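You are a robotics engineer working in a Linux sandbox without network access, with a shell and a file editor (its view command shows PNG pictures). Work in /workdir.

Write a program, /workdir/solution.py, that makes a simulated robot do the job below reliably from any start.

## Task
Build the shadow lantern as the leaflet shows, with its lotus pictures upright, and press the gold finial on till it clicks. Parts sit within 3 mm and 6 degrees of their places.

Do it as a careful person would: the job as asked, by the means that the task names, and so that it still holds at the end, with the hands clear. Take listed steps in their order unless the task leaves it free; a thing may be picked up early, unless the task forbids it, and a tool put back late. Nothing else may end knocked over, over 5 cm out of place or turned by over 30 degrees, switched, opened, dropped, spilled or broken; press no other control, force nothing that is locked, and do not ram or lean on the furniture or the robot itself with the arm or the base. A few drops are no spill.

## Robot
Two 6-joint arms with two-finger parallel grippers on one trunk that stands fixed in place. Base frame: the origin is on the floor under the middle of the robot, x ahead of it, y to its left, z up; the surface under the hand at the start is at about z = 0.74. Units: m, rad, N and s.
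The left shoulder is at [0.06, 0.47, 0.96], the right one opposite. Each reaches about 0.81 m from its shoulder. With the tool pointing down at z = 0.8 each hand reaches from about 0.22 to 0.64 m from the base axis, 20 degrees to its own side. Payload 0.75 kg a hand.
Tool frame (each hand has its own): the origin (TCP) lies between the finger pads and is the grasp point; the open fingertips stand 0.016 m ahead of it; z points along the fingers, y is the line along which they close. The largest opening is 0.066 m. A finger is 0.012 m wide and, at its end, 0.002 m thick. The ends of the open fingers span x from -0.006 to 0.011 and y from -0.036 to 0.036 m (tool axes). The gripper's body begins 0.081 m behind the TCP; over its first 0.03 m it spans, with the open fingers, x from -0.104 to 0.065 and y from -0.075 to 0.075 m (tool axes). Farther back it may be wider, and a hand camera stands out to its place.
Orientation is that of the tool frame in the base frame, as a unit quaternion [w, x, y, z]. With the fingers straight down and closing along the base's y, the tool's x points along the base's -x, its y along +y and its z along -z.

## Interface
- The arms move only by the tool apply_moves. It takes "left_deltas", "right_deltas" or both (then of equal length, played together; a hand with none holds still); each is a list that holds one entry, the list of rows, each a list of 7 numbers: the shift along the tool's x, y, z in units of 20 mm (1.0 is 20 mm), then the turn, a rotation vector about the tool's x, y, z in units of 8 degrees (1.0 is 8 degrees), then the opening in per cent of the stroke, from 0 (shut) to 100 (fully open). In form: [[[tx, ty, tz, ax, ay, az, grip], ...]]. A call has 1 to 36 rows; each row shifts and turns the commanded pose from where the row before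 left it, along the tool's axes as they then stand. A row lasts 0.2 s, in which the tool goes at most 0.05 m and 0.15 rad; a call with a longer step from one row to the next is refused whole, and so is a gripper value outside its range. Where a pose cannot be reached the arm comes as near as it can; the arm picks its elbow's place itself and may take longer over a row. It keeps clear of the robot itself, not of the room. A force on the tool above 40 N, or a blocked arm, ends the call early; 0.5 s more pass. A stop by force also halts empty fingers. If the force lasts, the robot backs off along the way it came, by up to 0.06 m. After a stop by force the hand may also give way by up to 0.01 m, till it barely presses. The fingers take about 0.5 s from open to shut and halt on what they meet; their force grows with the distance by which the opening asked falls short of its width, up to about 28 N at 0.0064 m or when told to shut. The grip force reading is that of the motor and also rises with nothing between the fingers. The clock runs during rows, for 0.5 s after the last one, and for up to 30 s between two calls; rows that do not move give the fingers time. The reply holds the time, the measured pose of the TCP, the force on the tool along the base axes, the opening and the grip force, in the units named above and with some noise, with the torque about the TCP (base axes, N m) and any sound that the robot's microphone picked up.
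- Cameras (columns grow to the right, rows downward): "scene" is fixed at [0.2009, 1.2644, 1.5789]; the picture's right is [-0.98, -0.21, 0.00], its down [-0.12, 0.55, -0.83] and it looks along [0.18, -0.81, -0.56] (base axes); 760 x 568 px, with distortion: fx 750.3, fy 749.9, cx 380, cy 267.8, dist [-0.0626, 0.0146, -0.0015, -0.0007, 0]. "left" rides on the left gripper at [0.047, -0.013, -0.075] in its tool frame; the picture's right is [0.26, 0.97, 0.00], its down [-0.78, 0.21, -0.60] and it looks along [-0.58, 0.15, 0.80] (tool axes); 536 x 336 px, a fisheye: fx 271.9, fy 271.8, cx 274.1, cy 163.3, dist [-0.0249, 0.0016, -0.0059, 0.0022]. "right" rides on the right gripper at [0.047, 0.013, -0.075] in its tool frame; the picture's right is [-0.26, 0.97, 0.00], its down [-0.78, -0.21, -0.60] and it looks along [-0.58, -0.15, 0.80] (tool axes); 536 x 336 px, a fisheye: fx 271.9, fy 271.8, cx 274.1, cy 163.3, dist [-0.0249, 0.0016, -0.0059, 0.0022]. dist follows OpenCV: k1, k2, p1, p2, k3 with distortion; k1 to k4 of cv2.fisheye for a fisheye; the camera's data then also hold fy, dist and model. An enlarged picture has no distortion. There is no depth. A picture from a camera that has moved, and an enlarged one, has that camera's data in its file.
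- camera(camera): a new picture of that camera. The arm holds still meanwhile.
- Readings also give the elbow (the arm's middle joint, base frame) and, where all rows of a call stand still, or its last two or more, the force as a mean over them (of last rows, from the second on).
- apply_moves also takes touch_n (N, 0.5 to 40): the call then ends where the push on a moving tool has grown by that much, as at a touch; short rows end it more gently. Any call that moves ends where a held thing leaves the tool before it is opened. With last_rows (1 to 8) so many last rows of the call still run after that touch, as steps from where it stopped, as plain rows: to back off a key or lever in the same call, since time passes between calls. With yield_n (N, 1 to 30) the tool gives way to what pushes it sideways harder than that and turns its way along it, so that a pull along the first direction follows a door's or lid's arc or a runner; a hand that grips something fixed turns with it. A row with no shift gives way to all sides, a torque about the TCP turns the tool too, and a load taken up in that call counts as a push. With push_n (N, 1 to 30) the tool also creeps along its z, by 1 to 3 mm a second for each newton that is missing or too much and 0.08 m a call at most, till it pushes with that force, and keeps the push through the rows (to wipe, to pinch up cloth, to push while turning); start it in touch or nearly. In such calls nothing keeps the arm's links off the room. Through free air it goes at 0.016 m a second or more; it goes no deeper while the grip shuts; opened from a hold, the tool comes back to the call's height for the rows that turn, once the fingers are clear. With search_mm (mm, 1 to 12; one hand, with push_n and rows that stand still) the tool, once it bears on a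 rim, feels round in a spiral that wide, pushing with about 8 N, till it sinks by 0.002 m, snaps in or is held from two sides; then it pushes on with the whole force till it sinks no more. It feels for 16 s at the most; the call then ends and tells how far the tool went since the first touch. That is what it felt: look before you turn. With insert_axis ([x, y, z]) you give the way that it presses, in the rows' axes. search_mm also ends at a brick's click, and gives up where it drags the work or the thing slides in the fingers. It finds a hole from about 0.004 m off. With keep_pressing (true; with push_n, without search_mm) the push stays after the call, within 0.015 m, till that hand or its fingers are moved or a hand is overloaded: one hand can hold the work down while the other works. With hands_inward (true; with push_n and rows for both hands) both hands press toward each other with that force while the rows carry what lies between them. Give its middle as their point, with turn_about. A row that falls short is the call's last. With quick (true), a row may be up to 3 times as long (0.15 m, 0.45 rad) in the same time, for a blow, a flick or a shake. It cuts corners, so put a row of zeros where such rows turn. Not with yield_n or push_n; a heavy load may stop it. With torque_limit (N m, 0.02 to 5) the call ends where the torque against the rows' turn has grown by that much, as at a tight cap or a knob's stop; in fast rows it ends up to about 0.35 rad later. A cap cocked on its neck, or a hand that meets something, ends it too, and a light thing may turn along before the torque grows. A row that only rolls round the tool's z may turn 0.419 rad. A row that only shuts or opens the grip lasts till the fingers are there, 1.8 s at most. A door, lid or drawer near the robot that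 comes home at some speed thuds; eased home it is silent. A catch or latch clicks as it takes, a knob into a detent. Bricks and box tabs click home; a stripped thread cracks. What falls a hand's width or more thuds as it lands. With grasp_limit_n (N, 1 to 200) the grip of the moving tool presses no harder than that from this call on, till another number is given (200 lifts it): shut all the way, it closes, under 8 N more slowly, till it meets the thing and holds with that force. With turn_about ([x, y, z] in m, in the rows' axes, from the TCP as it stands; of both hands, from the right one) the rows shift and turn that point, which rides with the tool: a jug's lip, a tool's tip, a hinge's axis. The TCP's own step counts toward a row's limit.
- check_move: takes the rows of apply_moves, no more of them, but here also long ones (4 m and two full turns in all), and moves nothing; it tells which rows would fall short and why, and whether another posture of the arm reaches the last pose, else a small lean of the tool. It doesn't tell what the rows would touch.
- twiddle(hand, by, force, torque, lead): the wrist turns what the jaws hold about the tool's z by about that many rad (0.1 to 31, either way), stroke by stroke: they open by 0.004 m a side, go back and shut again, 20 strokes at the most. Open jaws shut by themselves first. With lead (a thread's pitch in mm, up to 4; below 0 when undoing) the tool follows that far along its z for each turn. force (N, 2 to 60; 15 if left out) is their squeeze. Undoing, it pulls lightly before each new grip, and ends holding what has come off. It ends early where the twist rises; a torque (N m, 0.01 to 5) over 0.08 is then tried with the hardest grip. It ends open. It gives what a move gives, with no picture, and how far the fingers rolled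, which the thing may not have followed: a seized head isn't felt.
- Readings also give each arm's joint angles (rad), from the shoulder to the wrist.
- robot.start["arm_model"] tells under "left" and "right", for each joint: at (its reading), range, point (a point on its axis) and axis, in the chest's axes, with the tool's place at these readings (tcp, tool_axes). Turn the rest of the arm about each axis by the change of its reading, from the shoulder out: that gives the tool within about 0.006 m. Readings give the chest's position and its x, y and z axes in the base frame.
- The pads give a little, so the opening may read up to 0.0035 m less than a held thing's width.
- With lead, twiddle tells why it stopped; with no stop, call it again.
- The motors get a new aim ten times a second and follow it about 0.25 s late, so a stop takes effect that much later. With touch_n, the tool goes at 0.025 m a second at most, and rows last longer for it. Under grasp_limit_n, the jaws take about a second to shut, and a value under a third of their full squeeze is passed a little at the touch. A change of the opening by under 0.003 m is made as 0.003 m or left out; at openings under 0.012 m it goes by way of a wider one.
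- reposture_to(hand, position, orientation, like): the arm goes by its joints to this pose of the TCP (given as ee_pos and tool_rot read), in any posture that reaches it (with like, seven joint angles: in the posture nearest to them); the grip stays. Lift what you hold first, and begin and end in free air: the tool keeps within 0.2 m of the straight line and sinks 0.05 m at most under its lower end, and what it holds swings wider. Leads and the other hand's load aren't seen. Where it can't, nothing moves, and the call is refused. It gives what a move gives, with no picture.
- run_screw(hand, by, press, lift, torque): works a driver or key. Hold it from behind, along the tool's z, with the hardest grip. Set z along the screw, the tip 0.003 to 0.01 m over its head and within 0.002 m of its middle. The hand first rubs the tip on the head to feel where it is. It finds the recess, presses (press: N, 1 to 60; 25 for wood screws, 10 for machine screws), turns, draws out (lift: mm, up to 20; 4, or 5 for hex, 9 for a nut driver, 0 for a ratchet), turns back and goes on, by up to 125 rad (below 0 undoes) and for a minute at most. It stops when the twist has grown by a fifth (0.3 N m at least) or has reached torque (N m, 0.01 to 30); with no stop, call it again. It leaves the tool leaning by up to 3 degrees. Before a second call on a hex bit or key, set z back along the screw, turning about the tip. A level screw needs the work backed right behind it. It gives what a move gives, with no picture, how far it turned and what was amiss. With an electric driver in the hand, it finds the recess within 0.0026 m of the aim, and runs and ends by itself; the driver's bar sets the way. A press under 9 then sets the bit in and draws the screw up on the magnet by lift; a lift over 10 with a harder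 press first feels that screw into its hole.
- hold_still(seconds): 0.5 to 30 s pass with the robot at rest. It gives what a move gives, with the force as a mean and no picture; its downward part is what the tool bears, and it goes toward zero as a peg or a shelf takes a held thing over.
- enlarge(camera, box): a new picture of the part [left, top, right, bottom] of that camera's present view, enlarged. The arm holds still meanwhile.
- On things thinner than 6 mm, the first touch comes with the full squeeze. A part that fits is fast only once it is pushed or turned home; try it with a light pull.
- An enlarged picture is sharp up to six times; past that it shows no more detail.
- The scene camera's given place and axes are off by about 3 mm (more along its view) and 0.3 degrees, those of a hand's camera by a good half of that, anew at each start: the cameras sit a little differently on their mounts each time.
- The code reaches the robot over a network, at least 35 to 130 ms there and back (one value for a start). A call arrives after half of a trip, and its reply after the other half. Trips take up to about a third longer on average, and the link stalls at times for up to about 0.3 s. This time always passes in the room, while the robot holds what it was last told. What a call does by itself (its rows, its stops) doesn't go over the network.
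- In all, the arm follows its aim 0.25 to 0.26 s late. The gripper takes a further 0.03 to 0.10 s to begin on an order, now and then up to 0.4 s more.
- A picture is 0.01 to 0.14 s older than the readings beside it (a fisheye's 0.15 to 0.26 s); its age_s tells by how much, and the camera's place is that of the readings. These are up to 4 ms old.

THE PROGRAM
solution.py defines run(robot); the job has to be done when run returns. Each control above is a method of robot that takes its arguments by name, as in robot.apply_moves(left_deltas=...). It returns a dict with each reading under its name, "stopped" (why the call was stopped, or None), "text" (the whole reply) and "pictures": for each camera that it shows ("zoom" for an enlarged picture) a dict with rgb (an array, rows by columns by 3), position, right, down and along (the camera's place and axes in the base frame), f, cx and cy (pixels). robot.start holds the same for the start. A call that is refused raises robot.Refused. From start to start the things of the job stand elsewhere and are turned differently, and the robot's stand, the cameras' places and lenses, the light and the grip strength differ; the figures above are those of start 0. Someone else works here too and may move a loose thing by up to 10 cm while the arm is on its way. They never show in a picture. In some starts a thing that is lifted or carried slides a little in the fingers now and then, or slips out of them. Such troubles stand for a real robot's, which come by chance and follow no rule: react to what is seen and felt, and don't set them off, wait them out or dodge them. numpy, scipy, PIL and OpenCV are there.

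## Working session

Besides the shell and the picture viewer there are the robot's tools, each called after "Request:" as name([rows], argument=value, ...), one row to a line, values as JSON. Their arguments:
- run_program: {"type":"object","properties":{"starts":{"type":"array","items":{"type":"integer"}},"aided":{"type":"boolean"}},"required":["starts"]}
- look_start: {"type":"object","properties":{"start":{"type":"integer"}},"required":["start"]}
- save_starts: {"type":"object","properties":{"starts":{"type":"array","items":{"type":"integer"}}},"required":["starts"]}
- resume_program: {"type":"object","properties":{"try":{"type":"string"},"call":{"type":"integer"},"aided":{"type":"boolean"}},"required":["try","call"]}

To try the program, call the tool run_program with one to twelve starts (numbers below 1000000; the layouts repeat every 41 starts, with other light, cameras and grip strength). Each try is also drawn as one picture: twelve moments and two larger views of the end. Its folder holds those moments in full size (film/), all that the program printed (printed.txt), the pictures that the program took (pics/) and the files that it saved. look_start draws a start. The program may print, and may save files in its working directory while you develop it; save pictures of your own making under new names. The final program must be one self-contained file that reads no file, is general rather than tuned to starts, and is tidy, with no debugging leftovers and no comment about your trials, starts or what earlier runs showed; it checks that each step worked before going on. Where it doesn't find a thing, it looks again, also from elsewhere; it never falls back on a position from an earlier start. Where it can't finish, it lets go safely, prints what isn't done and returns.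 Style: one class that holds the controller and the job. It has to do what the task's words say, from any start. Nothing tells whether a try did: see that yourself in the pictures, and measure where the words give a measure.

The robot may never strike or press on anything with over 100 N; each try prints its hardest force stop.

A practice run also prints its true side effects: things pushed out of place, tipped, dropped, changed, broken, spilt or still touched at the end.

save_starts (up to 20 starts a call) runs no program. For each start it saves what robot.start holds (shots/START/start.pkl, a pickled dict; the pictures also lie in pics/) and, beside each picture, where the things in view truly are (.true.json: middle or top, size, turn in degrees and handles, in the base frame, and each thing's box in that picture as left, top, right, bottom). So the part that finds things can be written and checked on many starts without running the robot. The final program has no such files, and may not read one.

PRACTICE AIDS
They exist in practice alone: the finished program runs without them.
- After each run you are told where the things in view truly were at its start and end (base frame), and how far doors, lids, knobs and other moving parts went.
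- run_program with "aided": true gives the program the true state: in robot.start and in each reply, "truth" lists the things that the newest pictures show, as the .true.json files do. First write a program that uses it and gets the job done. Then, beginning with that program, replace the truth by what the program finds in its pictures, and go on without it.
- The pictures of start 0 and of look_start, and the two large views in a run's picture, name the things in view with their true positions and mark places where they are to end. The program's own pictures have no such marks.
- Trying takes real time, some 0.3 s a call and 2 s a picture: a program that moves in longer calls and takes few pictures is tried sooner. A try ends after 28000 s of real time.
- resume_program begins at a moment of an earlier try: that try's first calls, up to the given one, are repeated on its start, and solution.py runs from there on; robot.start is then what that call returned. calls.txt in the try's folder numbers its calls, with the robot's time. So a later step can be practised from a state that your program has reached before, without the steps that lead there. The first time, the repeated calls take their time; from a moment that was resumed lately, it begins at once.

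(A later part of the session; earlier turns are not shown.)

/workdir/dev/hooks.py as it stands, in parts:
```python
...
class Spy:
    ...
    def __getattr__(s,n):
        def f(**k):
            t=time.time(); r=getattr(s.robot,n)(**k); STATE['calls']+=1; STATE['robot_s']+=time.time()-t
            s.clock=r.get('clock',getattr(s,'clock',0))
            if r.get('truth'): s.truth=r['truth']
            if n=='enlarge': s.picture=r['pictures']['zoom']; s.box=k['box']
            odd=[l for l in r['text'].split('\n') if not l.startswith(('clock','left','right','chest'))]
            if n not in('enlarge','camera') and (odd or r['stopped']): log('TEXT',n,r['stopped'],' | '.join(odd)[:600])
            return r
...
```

Request:
run_program(starts=[0,2,3,4,5,6], aided=true)

```text
start 0: the program ran to its end; ended at 1849 s after 911 calls; force stops 1, the hardest at 40 N; side effects: den finial is still touched; picture: runs/031_start0/film.png
truly, at the start (base frame, m): lantern base middle [0.442, 0.119, 0.799], turned -97.0 degrees; lantern post middle [0.492, 0.477, 0.827], turned -92.0 degrees; lantern post middle [0.489, 0.417, 0.827], turned -92.0 degrees; lantern post middle [0.487, 0.357, 0.827], turned -92.0 degrees; lantern post middle [0.484, 0.297, 0.827], turned -92.0 degrees; lantern roof middle [0.329, 0.502, 0.776], turned -149.0 degrees; lotus panel middle [0.44, -0.057, 0.809], turned -89.0 degrees; lotus panel middle [0.443, -0.189, 0.809], turned -89.0 degrees; lotus panel middle [0.51, -0.055, 0.809], turned -89.0 degrees; lotus panel middle [0.513, -0.187, 0.809], turned -89.0 degrees; battery tea light middle [0.278, 0.11, 0.764], turned 93.0 degrees; battery tea light middle [0.279, -0.158, 0.773], turned -43.0 degrees;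 shadow drum middle [0.288, -0.009, 0.778], turned 61.0 degrees; lantern finial middle [0.566, 0.513, 0.751], turned 2.0 degrees; lantern panel board middle [0.398, -0.124, 0.753], turned -89.0 degrees; lantern post board middle [0.383, 0.392, 0.753], turned -92.0 degrees
truly, at the end (base frame, m): lantern base middle [0.444, 0.115, 0.799], turned -100.0 degrees; lantern post middle [0.507, 0.16, 0.825], turned -100.0 degrees; lantern post middle [0.489, 0.051, 0.825], turned -10.0 degrees; lantern post middle [0.38, 0.069, 0.826], turned -100.0 degrees; lantern post middle [0.399, 0.178, 0.825], turned -100.0 degrees; lantern roof middle [0.444, 0.114, 0.915], turned 80.0 degrees; lotus panel middle [0.453, 0.169, 0.827], turned -10.0 degrees; lotus panel middle [0.498, 0.105, 0.827], turned -100.0 degrees; lotus panel middle [0.389, 0.124, 0.827], turned -100.0 degrees; lotus panel middle [0.435, 0.061, 0.827], turned -10.0 degrees; battery tea light middle [0.448, 0.142, 0.771], turned -157.0 degrees; shadow drum middle [0.444, 0.115, 0.834], turned 16.0 degrees; lantern finial middle [0.444, 0.113, 1.002], turned 153.0 degrees; lantern panel board middle [0.398, -0.124, 0.753], turned -89.0 degrees; shadow lantern leaflet middle [0.717, 0.133, 0.873], turned -105.0 degrees; lantern post board middle [0.383, 0.392, 0.753], turned -92.0 degrees
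Trying again, since the left arm was stopped: stopped in row 3 (left hand): the force on the tool passed its limit at 40 N (the readings are from after the stop); the commanded pose is now the measured one.
Trying again, since the finial 1 was not seen clearly.
Trying again, since the finial 1 was not seen clearly.
Trying again, since the finial 1 was not seen clearly.
Trying again, since the finial 1 was not seen clearly.
Trying again, since the finial 1 does not go into its place.
~~~~~~~~~~~^^^^^^
  File "/workdir/dev/hooks.py", line 25, in g
    try: r=f(self,*a,**k)
           ~^^^^^^^^^^^^^
  File "/workdir/dev/lantern.py", line 1453, in install
    raise LookupError(f"the {part.name} could not be put in its place")
LookupError: the finial 1 could not be put in its place

start 2: the program ran to its end; ended at 1116 s after 539 calls; force stops 0; side effects: none; picture: runs/031_start2/film.png
truly, at the start (base frame, m): lantern base middle [0.447, 0.051, 0.799], turned -93.0 degrees; lantern post middle [0.499, 0.44, 0.827], turned -97.0 degrees; lantern post middle [0.491, 0.381, 0.827], turned -97.0 degrees; lantern post middle [0.484, 0.321, 0.827], turned -97.0 degrees; lantern post middle [0.476, 0.262, 0.827], turned -97.0 degrees; lantern roof middle [0.357, 0.494, 0.776], turned -96.0 degrees; lotus panel middle [0.428, -0.116, 0.809], turned -89.0 degrees; lotus panel middle [0.431, -0.248, 0.809], turned -89.0 degrees; lotus panel middle [0.498, -0.114, 0.809], turned -89.0 degrees; lotus panel middle [0.501, -0.246, 0.809], turned -89.0 degrees; battery tea light middle [0.36, -0.231, 0.773], turned 122.0 degrees; battery tea light middle [0.317, -0.007, 0.764], turned -158.0 degrees; shadow drum middle [0.669, -0.227, 0.768], turned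 -172.0 degrees; lantern finial middle [0.345, 0.241, 0.761], turned -50.0 degrees; lantern panel board middle [0.386, -0.183, 0.753], turned -89.0 degrees; lantern post board middle [0.383, 0.364, 0.753], turned -97.0 degrees
truly, at the end (base frame, m): lantern base middle [0.447, 0.05, 0.799], turned -93.0 degrees; lantern post middle [0.499, -0.008, 0.825], turned -3.0 degrees; lantern post middle [0.504, 0.102, 0.825], turned -93.0 degrees; lantern post middle [0.389, -0.002, 0.825], turned 177.0 degrees; lantern post middle [0.394, 0.108, 0.825], turned -93.0 degrees; lantern roof middle [0.357, 0.494, 0.776], turned -96.0 degrees; lotus panel middle [0.431, -0.115, 0.809], turned -88.0 degrees; lotus panel middle [0.442, -0.246, 0.809], turned -88.0 degrees; lotus panel middle [0.5, -0.112, 0.809], turned -88.0 degrees; lotus panel middle [0.511, -0.244, 0.809], turned -88.0 degrees; battery tea light middle [0.445, 0.022, 0.772], turned -132.0 degrees; battery tea light middle [0.448, 0.076, 0.772], turned -172.0 degrees; shadow drum middle [0.446, 0.05, 0.834], turned -141.0 degrees; lantern finial middle [0.345, 0.241, 0.761], turned -50.0 degrees; lantern panel board middle [0.391, -0.182, 0.753], turned -88.0 degrees; lantern post board middle [0.383, 0.364, 0.753], turned -97.0 degrees
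Trying again, since the panel 3 is no longer where it was.
tock()
    ~~~~~~~~~~~~~~~^^
  File "/workdir/dev/hooks.py", line 25, in g
    try: r=f(self,*a,**k)
           ~^^^^^^^^^^^^^
  File "/workdir/dev/lantern.py", line 1135, in take_stock
    raise LookupError("not everything was found on the table")
LookupError: not everything was found on the table

start 3: the program ran to its end; ended at 512 s after 233 calls; force stops 0; side effects: none; picture: runs/031_start3/film.png
truly, at the start (base frame, m): lantern base middle [0.397, 0.012, 0.799], turned -63.0 degrees; lantern post middle [0.45, 0.372, 0.827], turned -92.0 degrees; lantern post middle [0.448, 0.312, 0.827], turned -92.0 degrees; lantern post middle [0.446, 0.252, 0.827], turned -92.0 degrees; lantern post middle [0.444, 0.192, 0.827], turned -92.0 degrees; lantern roof middle [0.296, 0.409, 0.776], turned -92.0 degrees; lotus panel middle [0.394, -0.206, 0.809], turned -91.0 degrees; lotus panel middle [0.391, -0.338, 0.809], turned -91.0 degrees; lotus panel middle [0.464, -0.208, 0.809], turned -91.0 degrees; lotus panel middle [0.461, -0.34, 0.809], turned -91.0 degrees; battery tea light middle [0.284, -0.397, 0.773], turned 139.0 degrees; battery tea light middle [0.227, -0.004, 0.764], turned -51.0 degrees; shadow drum middle [0.523, -0.325, 0.773], turned 1.0 degrees; lantern finial middle [0.403, 0.22, 0.761], turned 45.0 degrees; lantern panel board middle [0.349, -0.271, 0.753], turned -91.0 degrees; lantern post board middle [0.342, 0.286, 0.753], turned -92.0 degrees
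truly, at the end (base frame, m): lantern base middle [0.44, -0.016, 0.799], turned -61.0 degrees; lantern post middle [0.45, 0.372, 0.827], turned -92.0 degrees; lantern post middle [0.448, 0.312, 0.827], turned -92.0 degrees; lantern post middle [0.446, 0.252, 0.827], turned -92.0 degrees; lantern post middle [0.444, 0.192, 0.827], turned -92.0 degrees; lantern roof middle [0.296, 0.409, 0.776], turned -92.0 degrees; lotus panel middle [0.394, -0.206, 0.809], turned -91.0 degrees; lotus panel middle [0.391, -0.338, 0.809], turned -91.0 degrees; lotus panel middle [0.464, -0.208, 0.809], turned -91.0 degrees; lotus panel middle [0.461, -0.34, 0.809], turned -91.0 degrees; battery tea light middle [0.284, -0.397, 0.773], turned 139.0 degrees; battery tea light middle [0.227, -0.004, 0.764], turned -51.0 degrees; shadow drum middle [0.523, -0.325, 0.773], turned 1.0 degrees; lantern finial middle [0.403, 0.22, 0.761], turned 45.0 degrees; lantern panel board middle [0.349, -0.271, 0.753], turned -91.0 degrees; shadow lantern leaflet middle [0.651, 0.052, 0.873], turned -85.0 degrees
tock()
    ~~~~~~~~~~~~~~~^^
  File "/workdir/dev/hooks.py", line 25, in g
    try: r=f(self,*a,**k)
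           ~^^^^^^^^^^^^^
  File "/workdir/dev/lantern.py", line 1135, in take_stock
    raise LookupError("not everything was found on the table")
LookupError: not everything was found on the table

start 4: the program ran to its end; ended at 1299 s after 618 calls; force stops 0; side effects: den panel0 is still touched; picture: runs/031_start4/film.png
truly, at the start (base frame, m): lantern base middle [0.465, 0.015, 0.799], turned -97.0 degrees; lantern post middle [0.491, 0.364, 0.827], turned -92.0 degrees; lantern post middle [0.49, 0.304, 0.827], turned -92.0 degrees; lantern post middle [0.488, 0.244, 0.827], turned -92.0 degrees; lantern post middle [0.486, 0.184, 0.827], turned -92.0 degrees; lantern roof middle [0.321, 0.276, 0.776], turned -109.0 degrees; lotus panel middle [0.43, -0.245, 0.809], turned -85.0 degrees; lotus panel middle [0.442, -0.377, 0.809], turned -85.0 degrees; lotus panel middle [0.5, -0.239, 0.809], turned -85.0 degrees; lotus panel middle [0.512, -0.371, 0.809], turned -85.0 degrees; battery tea light middle [0.283, -0.476, 0.764], turned 34.0 degrees; battery tea light middle [0.353, -0.334, 0.773], turned -31.0 degrees; shadow drum middle [0.281, -0.052, 0.768], turned -177.0 degrees; lantern finial middle [0.444, 0.216, 0.761], turned -126.0 degrees; lantern panel board middle [0.393, -0.315, 0.753], turned -85.0 degrees; lantern post board middle [0.384, 0.277, 0.753], turned -92.0 degrees
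truly, at the end (base frame, m): lantern base middle [0.459, 0.04, 0.799], turned -92.0 degrees; lantern post middle [0.516, 0.093, 0.825], turned -2.0 degrees; lantern post middle [0.564, 0.014, 0.748], turned 171.0 degrees; lantern post middle [0.403, -0.014, 0.825], turned 178.0 degrees; lantern post middle [0.406, 0.096, 0.825], turned -92.0 degrees; lantern roof middle [0.321, 0.276, 0.776], turned -109.0 degrees; lotus panel middle [0.459, -0.047, 0.99], turned 171.0 degrees; lotus panel middle [0.538, 0.022, 0.769], turned -84.0 degrees; lotus panel middle [0.5, -0.239, 0.809], turned -85.0 degrees; lotus panel middle [0.512, -0.371, 0.809], turned -85.0 degrees; battery tea light middle [0.458, 0.013, 0.772], turned -63.0 degrees; battery tea light middle [0.459, 0.067, 0.772], turned 132.0 degrees; shadow drum middle [0.459, 0.04, 0.834], turned -151.0 degrees; lantern finial middle [0.443, 0.216, 0.761], turned -126.0 degrees; shadow lantern leaflet middle [0.69, -0.014, 0.873], turned -84.0 degrees; lantern panel board middle [0.393, -0.315, 0.753], turned -85.0 degrees
Trying again, since the panel 1 was not seen clearly.
Trying again, since the panel 1 was not seen clearly.
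Trying again, since the panel 1 was not seen clearly.
Trying again, since the panel 1 was not seen clearly.
Trying again, since the panel 1 was not seen clearly.
~~~~~~~~~~~~^^^^^^
  File "/workdir/dev/hooks.py", line 25, in g
    try: r=f(self,*a,**k)
           ~^^^^^^^^^^^^^
  File "/workdir/dev/lantern.py", line 1453, in install
    raise LookupError(f"the {part.name} could not be put in its place")
LookupError: the panel 1 could not be put in its place

start 5: the program ran to its end; ended at 308 s after 162 calls; force stops 0; side effects: none; picture: runs/031_start5/film.png
truly, at the start (base frame, m): lantern base middle [0.385, 0.119, 0.799], turned -73.0 degrees; lantern post middle [0.426, 0.501, 0.827], turned -90.0 degrees; lantern post middle [0.426, 0.441, 0.827], turned -90.0 degrees; lantern post middle [0.427, 0.381, 0.827], turned -90.0 degrees; lantern post middle [0.427, 0.321, 0.827], turned -90.0 degrees; lantern roof middle [0.286, 0.474, 0.776], turned -61.0 degrees; lotus panel middle [0.393, -0.074, 0.809], turned -90.0 degrees; lotus panel middle [0.393, -0.206, 0.809], turned -90.0 degrees; lotus panel middle [0.463, -0.074, 0.809], turned -90.0 degrees; lotus panel middle [0.463, -0.206, 0.809], turned -90.0 degrees; battery tea light middle [0.208, 0.058, 0.764], turned -8.0 degrees; battery tea light middle [0.251, -0.257, 0.773], turned 45.0 degrees; shadow drum middle [0.335, -0.331, 0.768], turned 61.0 degrees; lantern finial middle [0.228, 0.222, 0.751], turned 95.0 degrees; shadow lantern leaflet middle [0.655, 0.152, 0.873], turned -89.0 degrees; lantern post board middle [0.321, 0.411, 0.753], turned -90.0 degrees
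truly, at the end (base frame, m): lantern base middle [0.385, 0.119, 0.799], turned -73.0 degrees; lantern post middle [0.426, 0.501, 0.827], turned -90.0 degrees; lantern post middle [0.426, 0.441, 0.827], turned -90.0 degrees; lantern post middle [0.427, 0.381, 0.827], turned -90.0 degrees; lantern post middle [0.427, 0.321, 0.827], turned -90.0 degrees; lantern roof middle [0.286, 0.474, 0.776], turned -61.0 degrees; lotus panel middle [0.393, -0.074, 0.809], turned -90.0 degrees; lotus panel middle [0.393, -0.206, 0.809], turned -90.0 degrees; lotus panel middle [0.463, -0.074, 0.809], turned -90.0 degrees; lotus panel middle [0.463, -0.206, 0.809], turned -90.0 degrees; battery tea light middle [0.208, 0.058, 0.764], turned -8.0 degrees; battery tea light middle [0.251, -0.257, 0.773], turned 45.0 degrees; shadow drum middle [0.335, -0.331, 0.768], turned 61.0 degrees; lantern finial middle [0.228, 0.222, 0.751], turned 95.0 degrees; cake box leaflet middle [0.28, -0.701, 0.873], turned 0.0 degrees; lantern post board middle [0.321, 0.411, 0.753], turned -90.0 degrees
tock()
    ~~~~~~~~~~~~~~~^^
  File "/workdir/dev/hooks.py", line 25, in g
    try: r=f(self,*a,**k)
           ~^^^^^^^^^^^^^
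  File "/workdir/dev/lantern.py", line 1135, in take_stock
    raise LookupError("not everything was found on the table")
LookupError: not everything was found on the table

start 6: the program ran to its end; ended at 435 s after 207 calls; force stops 0; side effects: none; picture: runs/031_start6/film.png
truly, at the start (base frame, m): lantern base middle [0.397, 0.174, 0.799], turned -91.0 degrees; lantern post middle [0.501, 0.534, 0.827], turned -97.0 degrees; lantern post middle [0.494, 0.474, 0.827], turned -97.0 degrees; lantern post middle [0.487, 0.415, 0.827], turned -97.0 degrees; lantern post middle [0.479, 0.355, 0.827], turned -97.0 degrees; lantern roof middle [0.363, 0.565, 0.776], turned -92.0 degrees; lotus panel middle [0.443, -0.024, 0.809], turned -90.0 degrees; lotus panel middle [0.443, -0.156, 0.809], turned -90.0 degrees; lotus panel middle [0.513, -0.024, 0.809], turned -90.0 degrees; lotus panel middle [0.513, -0.156, 0.809], turned -90.0 degrees; battery tea light middle [0.338, -0.252, 0.764], turned 31.0 degrees; battery tea light middle [0.503, -0.25, 0.764], turned -6.0 degrees; shadow drum middle [0.254, 0.033, 0.774], turned 95.0 degrees; lantern finial middle [0.559, 0.485, 0.751], turned 84.0 degrees; lantern panel board middle [0.4, -0.09, 0.753], turned -90.0 degrees; lantern post board middle [0.386, 0.457, 0.753], turned -97.0 degrees
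truly, at the end (base frame, m): lantern base middle [0.397, 0.174, 0.799], turned -91.0 degrees; lantern post middle [0.501, 0.534, 0.827], turned -97.0 degrees; lantern post middle [0.494, 0.474, 0.827], turned -97.0 degrees; lantern post middle [0.487, 0.415, 0.827], turned -97.0 degrees; lantern post middle [0.479, 0.355, 0.827], turned -97.0 degrees; lantern roof middle [0.363, 0.565, 0.776], turned -92.0 degrees; lotus panel middle [0.443, -0.024, 0.809], turned -90.0 degrees; lotus panel middle [0.443, -0.156, 0.809], turned -90.0 degrees; lotus panel middle [0.513, -0.024, 0.809], turned -90.0 degrees; lotus panel middle [0.513, -0.156, 0.809], turned -90.0 degrees; battery tea light middle [0.338, -0.252, 0.764], turned 31.0 degrees; battery tea light middle [0.503, -0.25, 0.764], turned -6.0 degrees; shadow drum middle [0.254, 0.033, 0.774], turned 95.0 degrees; lantern finial middle [0.559, 0.485, 0.751], turned 84.0 degrees; shadow lantern leaflet middle [0.702, 0.21, 0.873], turned -93.0 degrees; lantern post board middle [0.386, 0.457, 0.753], turned -97.0 degrees
tock()
    ~~~~~~~~~~~~~~~^^
  File "/workdir/dev/hooks.py", line 25, in g
    try: r=f(self,*a,**k)
           ~^^^^^^^^^^^^^
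  File "/workdir/dev/lantern.py", line 1135, in take_stock
    raise LookupError("not everything was found on the table")
LookupError: not everything was found on the table
```

```bash
cd /workdir && tmp/sum.sh 031; awk 'NR%8==1' tmp/mem.txt
```

```text
== 031_start0
[tealight 284 ok] [tealight 338 ok] [drum1 421 ok] [post2 497 ok] [post1 613 ok] [post3 680 ok] [post4 742 ok] [panel3 955 ok] [panel4 1084 ok] [panel1 1203 ok] [panel2 1426 ok] [roof1 1506 ok] 
 1576 #806     TEXT apply_moves None heard: snap
 1593 #812     TEXT apply_moves stopped in row 3 (left hand): the force on the tool passed its limit at 40 N (the readings are from after the stop); the commanded pose is
 1593 #812  PRINT Trying again, since the left arm was stopped: stopped in row 3 (left hand): the force on the tool passed its limit at 40 N (the readings are from after 
 1598 #813    TEXT apply_moves None heard: pop | stops so far: 1, the hardest at 40 N
 1599 #814    TEXT reposture_to None stops so far: 1, the hardest at 40 N
 1600 #815    TEXT apply_moves None stops so far: 1, the hardest at 40 N
 1605 #816    TEXT apply_moves None stops so far: 1, the hardest at 40 N
 1607 #817    TEXT apply_moves None stops so far: 1, the hardest at 40 N
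 1609 #818    TEXT apply_moves None stops so far: 1, the hardest at 40 N
 1613 #819      TEXT apply_moves None stops so far: 1, the hardest at 40 N
 1618 #821      TEXT apply_moves None stops so far: 1, the hardest at 40 N
 1620 #823  PRINT Trying again, since the finial 1 was not seen clearly.
 1622 #824    TEXT apply_moves None stops so far: 1, the hardest at 40 N
 1623 #825    TEXT apply_moves None stops so far: 1, the hardest at 40 N
 1627 #826    TEXT apply_moves None stops so far: 1, the hardest at 40 N
 1629 #827    TEXT apply_moves None stops so far: 1, the hardest at 40 N
 1631 #828    TEXT apply_moves None stops so far: 1, the hardest at 40 N
 1635 #829      TEXT apply_moves None stops so far: 1, the hardest at 40 N
 1643 #831      TEXT apply_moves None stops so far: 1, the hardest at 40 N
 1645 #833  PRINT Trying again, since the finial 1 was not seen clearly.
 1648 #834    TEXT apply_moves None stops so far: 1, the hardest at 40 N
 1648 #835    TEXT apply_moves None stops so far: 1, the hardest at 40 N
 1653 #836    TEXT apply_moves None stops so far: 1, the hardest at 40 N
 1655 #837    TEXT apply_moves None stops so far: 1, the hardest at 40 N
 1656 #838    TEXT apply_moves None stops so far: 1, the hardest at 40 N
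 1660 #839      TEXT apply_moves None stops so far: 1, the hardest at 40 N
 1667 #841      TEXT apply_moves None stops so far: 1, the hardest at 40 N
 1669 #843  PRINT Trying again, since the finial 1 was not seen clearly.
 1671 #844    TEXT apply_moves None stops so far: 1, the hardest at 40 N
 1672 #845    TEXT apply_moves None stops so far: 1, the hardest at 40 N
 1677 #846    TEXT apply_moves None stops so far: 1, the hardest at 40 N
 1679 #847    TEXT apply_moves None stops so far: 1, the hardest at 40 N
 1680 #848    TEXT apply_moves None stops so far: 1, the hardest at 40 N
 1684 #849      TEXT apply_moves None stops so far: 1, the hardest at 40 N
 1691 #851      TEXT apply_moves None stops so far: 1, the hardest at 40 N
 1693 #853  PRINT Trying again, since the finial 1 was not seen clearly.
 1695 #854    TEXT apply_moves None stops so far: 1, the hardest at 40 N
 1696 #855    TEXT apply_moves None stops so far: 1, the hardest at 40 N
 1701 #856    TEXT apply_moves None stops so far: 1, the hardest at 40 N
 1702 #857    TEXT apply_moves None stops so far: 1, the hardest at 40 N
 1704 #858    TEXT apply_moves None stops so far: 1, the hardest at 40 N
 1707 #859      TEXT apply_moves None stops so far: 1, the hardest at 40 N
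 1713 #861      TEXT apply_moves None stops so far: 1, the hardest at 40 N
 1718 #864    TEXT apply_moves None stops so far: 1, the hardest at 40 N
 1720 #865      TEXT apply_moves None stops so far: 1, the hardest at 40 N
 1726 #867      TEXT apply_moves None stops so far: 1, the hardest at 40 N
 1730 #870    TEXT apply_moves None stops so far: 1, the hardest at 40 N
 1733 #871      TEXT apply_moves None stops so far: 1, the hardest at 40 N
 1739 #873      TEXT apply_moves None stops so far: 1, the hardest at 40 N
 1743 #876     TEXT apply_moves None stops so far: 1, the hardest at 40 N
 1745 #877     TEXT apply_moves None stops so far: 1, the hardest at 40 N
 1746 #878     TEXT apply_moves None stops so far: 1, the hardest at 40 N
 1748 #879     TEXT apply_moves None stops so far: 1, the hardest at 40 N
 1750 #880     TEXT apply_moves None stops so far: 1, the hardest at 40 N
 1755 #881      TEXT apply_moves None stops so far: 1, the hardest at 40 N
 1760 #884    TEXT apply_moves None stops so far: 1, the hardest at 40 N
 1762 #885      TEXT apply_moves None stops so far: 1, the hardest at 40 N
 1770 #887      TEXT apply_moves None stops so far: 1, the hardest at 40 N
 1774 #890     TEXT apply_moves None stops so far: 1, the hardest at 40 N
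 1776 #891     TEXT apply_moves None stops so far: 1, the hardest at 40 N
 1778 #892     TEXT apply_moves None stops so far: 1, the hardest at 40 N
 1780 #893     TEXT apply_moves None stops so far: 1, the hardest at 40 N
 1785 #894      TEXT apply_moves None stops so far: 1, the hardest at 40 N
 1790 #897    TEXT apply_moves None stops so far: 1, the hardest at 40 N
 1792 #898      TEXT apply_moves None stops so far: 1, the hardest at 40 N
 1799 #900      TEXT apply_moves None stops so far: 1, the hardest at 40 N
 1803 #903     TEXT apply_moves None stops so far: 1, the hardest at 40 N
 1805 #904     TEXT apply_moves None stops so far: 1, the hardest at 40 N
 1807 #905     TEXT apply_moves None stops so far: 1, the hardest at 40 N
 1809 #906     TEXT apply_moves None stops so far: 1, the hardest at 40 N
 1815 #907      TEXT apply_moves None stops so far: 1, the hardest at 40 N
 1816 #909  PRINT Trying again, since the finial 1 does not go into its place.
 1820 #910    TEXT apply_moves None stops so far: 1, the hardest at 40 N
 1821 #911    TEXT apply_moves None stops so far: 1, the hardest at 40 N
 1821 #911 ! install LookupError the finial 1 could not be put in its place
    raise LookupError(f"the {part.name} could not be put in its place")
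LookupError: the finial 1 could not be put in its place
 1821 #911 END {'calls': 911, 'views': 275, 'robot_s': 1673.6781606674194} cpu 137 rss 508
== 031_start2
[tealight 237 ok] [tealight 299 ok] [drum1 377 ok] [post1 452 ok] [post2 527 ok] [post3 596 ok] [post4 662 ok] 
  669 #360  PRINT Trying again, since the panel 3 is no longer where it was.
  937 #539 ! install LookupError not everything was found on the table
    raise LookupError("not everything was found on the table")
LookupError: not everything was found on the table
  937 #539 END {'calls': 539, 'views': 221, 'robot_s': 848.3708047866821} cpu 80 rss 718
== 031_start3
  398 #233 ! take_stock LookupError not everything was found on the table
    raise LookupError("not everything was found on the table")
LookupError: not everything was found on the table
  398 #233 END {'calls': 233, 'views': 126, 'robot_s': 347.1768057346344} cpu 37 rss 687
== 031_start4
[tealight 212 ok] [tealight 281 ok] [drum1 368 ok] [post1 447 ok] [post2 593 ok] [post3 690 ok] [post4 761 ok] [panel3 937 ok] [panel1 1076 BAD] 
 1121 #575  PRINT Trying again, since the panel 1 was not seen clearly.
 1151 #586  PRINT Trying again, since the panel 1 was not seen clearly.
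 1187 #595  PRINT Trying again, since the panel 1 was not seen clearly.
 1216 #606  PRINT Trying again, since the panel 1 was not seen clearly.
 1251 #616  PRINT Trying again, since the panel 1 was not seen clearly.
 1253 #618 ! install LookupError the panel 1 could not be put in its place
    raise LookupError(f"the {part.name} could not be put in its place")
LookupError: the panel 1 could not be put in its place
 1253 #618 END {'calls': 618, 'views': 181, 'robot_s': 1116.5661737918854} cpu 130 rss 325
== 031_start5
  271 #162 ! take_stock LookupError not everything was found on the table
    raise LookupError("not everything was found on the table")
LookupError: not everything was found on the table
  271 #162 END {'calls': 162, 'views': 94, 'robot_s': 218.1550440788269} cpu 38 rss 688
== 031_start6
  346 #207 ! take_stock LookupError not everything was found on the table
    raise LookupError("not everything was found on the table")
LookupError: not everything was found on the table
  346 #207 END {'calls': 207, 'views': 114, 'robot_s': 294.9535756111145} cpu 40 rss 688
22:26:19 360 3624 1 0.00
22:28:59 1995 1989 19 2.08
22:31:40 2065 1919 16 0.70
22:34:20 933 3051 10 0.45
22:37:00 915 3069 10 0.15
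22:39:40 1049 2934 10 0.28
22:42:20 1331 2653 10 0.22
22:45:00 714 3270 7 0.08
22:47:40 636 3347 4 0.27
22:50:20 618 3366 4 0.11
22:53:01 619 3365 4 0.02
22:55:41 623 3360 4 0.10
```

```bash
cd /workdir && sed -i 's/grep -v "  ! "/grep -v -E "  ! |None stops so far|raise |^Lookup"/' tmp/sum.sh && sed -i "s/'right','chest'))/'right','chest','stops so far'))/" dev/hooks.py && for s in 3 5 6; do echo S$s; grep -E "calibrate|find_|examine|overview" runs/031_start$s/log.txt | sed -E 's/ cpu.*//' | cut -c1-150 | head -36; done
```

```text
S3
    5 #4   > calibrate
   64 #34  calibrate -> None TRUE [([0.397, 0.012, 0.799], -63.0)]
   64 #34   > overview
  103 #66   overview -> list20 
  104 #66   find_leaflet list20 -> True [635.9  57.4 739.9] ax[-0.1  0.2]
  116 #66   find_board list20 post -> True 
  126 #66   find_board list20 panel -> True 
  138 #70   examine left roof 1 -> True [295.  413.1 749.4] ax[-0.1  0.1] mine-true [-1.   4.2 -0.1] tilt 0 
  149 #75   examine right drum 1 -> False [ 534. -324.  740.] ax[0. 0.] mine-true [11.  1. -5.] tilt 12
  158 #80   examine left drum 1 -> False [390. 232. 750.] ax[0. 0.] mine-true [-133.  557.    5.] tilt 12
  171 #85   examine right drum 1 -> False [ 438. -232.  750.] ax[0. 0.] mine-true [-85.  93.   5.] tilt 12
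  183 #90   examine left tea light 1 -> True [230.8  -0.3 740.5] ax[0.  0.1] mine-true [3.8 3.7 0. ] tilt 0
  192 #95   examine right tea light 2 -> True [ 291.7 -394.1  751.1] ax[-0.3  0.2] mine-true [7.6 3.  1.6] tilt 0
  203 #100  examine left finial 1 -> True [391.9 237.3 760.7] ax[ 40.2 -40.8] mine-true [0.8 5.2 0.1] tilt 90
  203 #100  > overview
  246 #132  overview -> list20 
  253 #136  examine right drum 1 -> False [ 534. -320.  740.] ax[0. 0.] mine-true [11.  5. -5.] tilt 12
  262 #140  examine right drum 1 -> False [ 434. -204.  750.] ax[0. 0.] mine-true [-89. 121.   5.] tilt 12
  270 #144  examine right drum 1 -> False [ 434. -324.  750.] ax[0. 0.] mine-true [-89.   1.   5.] tilt 12
  270 #144  > overview
  310 #176  overview -> list20 
  317 #180  examine right drum 1 -> False [ 534. -320.  740.] ax[0. 0.] mine-true [11.  5. -5.] tilt 12
  327 #185  examine right drum 1 -> False [ 434. -224.  750.] ax[0. 0.] mine-true [-89. 101.   5.] tilt 12
  335 #189  examine right drum 1 -> False [ 430. -332.  750.] ax[0. 0.] mine-true [-93.  -7.   5.] tilt 12
  335 #189  > overview
  376 #221  overview -> list20 
  383 #225  examine right drum 1 -> False [ 534. -324.  740.] ax[0. 0.] mine-true [11.  1. -5.] tilt 12
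  391 #229  examine right drum 1 -> False [ 434. -232.  750.] ax[0. 0.] mine-true [-89.  93.   5.] tilt 12
  398 #233  examine right drum 1 -> False [ 430. -352.  750.] ax[0. 0.] mine-true [-93. -27.   5.] tilt 12
S5
    4 #4   > calibrate
   66 #34  calibrate -> None TRUE [([0.385, 0.119, 0.799], -73.0)]
   66 #34   > overview
  104 #66   overview -> list20 
  105 #66   find_leaflet list20 -> True [647.2 147.  741.3] ax[-0.7 -0.3]
  116 #66   find_board list20 post -> False 
  129 #66   find_board list20 panel -> True 
  129 #66   > overview
  176 #98   overview -> list20 
  181 #98   find_board list40 post -> False 
  181 #98   > overview
  223 #130  overview -> list20 
  227 #130  find_board list40 post -> False 
  227 #130  > overview
  267 #162  overview -> list20 
  271 #162  find_board list40 post -> False 
S6
    4 #4   > calibrate
   62 #35  calibrate -> None TRUE [([0.397, 0.174, 0.799], -91.0)]
   62 #35   > overview
  101 #67   overview -> list20 
  102 #67   find_leaflet list20 -> True [693.1 209.4 742.2] ax[-0.   0.1] 
  114 #67   find_board list20 post -> True 
  119 #67   find_board list20 panel -> False 
  119 #67   > overview
  166 #99   overview -> list20 
  171 #99   find_board list40 panel -> False 
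  171 #99   > overview
  213 #131  overview -> list20 
  218 #131  find_board list40 panel -> True 
  228 #135  examine left roof 1 -> True [373.2 564.3 749.6] ax[-0.   0.3] mine-true [10.2 -0.6  0.1] tilt 0 
  236 #139  examine left drum 1 -> False [258.  36. 750.] ax[0. 0.] mine-true [4. 3. 4.] tilt 15
  244 #144  examine right drum 1 -> False [ 210. -516.  740.] ax[0. 0.] mine-true [ -44. -549.   -6.] tilt 15
  251 #148  examine right drum 1 -> False [ 482. -188.  750.] ax[0. 0.] mine-true [ 228. -221.    4.] tilt 15
  260 #152  examine right tea light 1 -> True [ 507.9 -252.3  739. ] ax[ 0.8 -0.1] mine-true [ 5.2 -2.3 -1.5] tilt 0
  267 #156  examine right tea light 2 -> True [ 343.  -252.9  739.6] ax[0.9 0.1] mine-true [ 5.4 -0.8 -0.9] tilt 0
  279 #161  examine left finial 1 -> True [552.2 484.6 750.5] ax[57.  -5.4] mine-true [10.1 -2.  -0.1] tilt 90
  279 #161  > overview
  320 #193  overview -> list20 
  327 #197  examine left drum 1 -> False [258.  36. 750.] ax[0. 0.] mine-true [4. 3. 4.] tilt 15 
  336 #202  examine right drum 1 -> False [ 210. -508.  740.] ax[0. 0.] mine-true [ -44. -541.   -6.] tilt 15
  346 #207  examine left drum 1 -> False [626. 304. 740.] ax[0. 0.] mine-true [372. 271.  -6.] tilt 15
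```

```bash
cd /workdir; ls; wc -l src/*.py dev/*.py
```

```text
dev
mk.sh
pics
runs
shots
solution.py
src
start0
tmp
   336 src/a_geometry.py
   186 src/b_vision.py
   160 src/c_kinds.py
   296 src/d_motion.py
   157 src/e_survey.py
   122 src/f_plan.py
   225 src/g_job.py
    29 dev/dims.py
   140 dev/h.py
   145 dev/hooks.py
    64 dev/kin.py
  1482 dev/lantern.py
   133 dev/vis.py
    29 dev/x1.py
  3504 total
```

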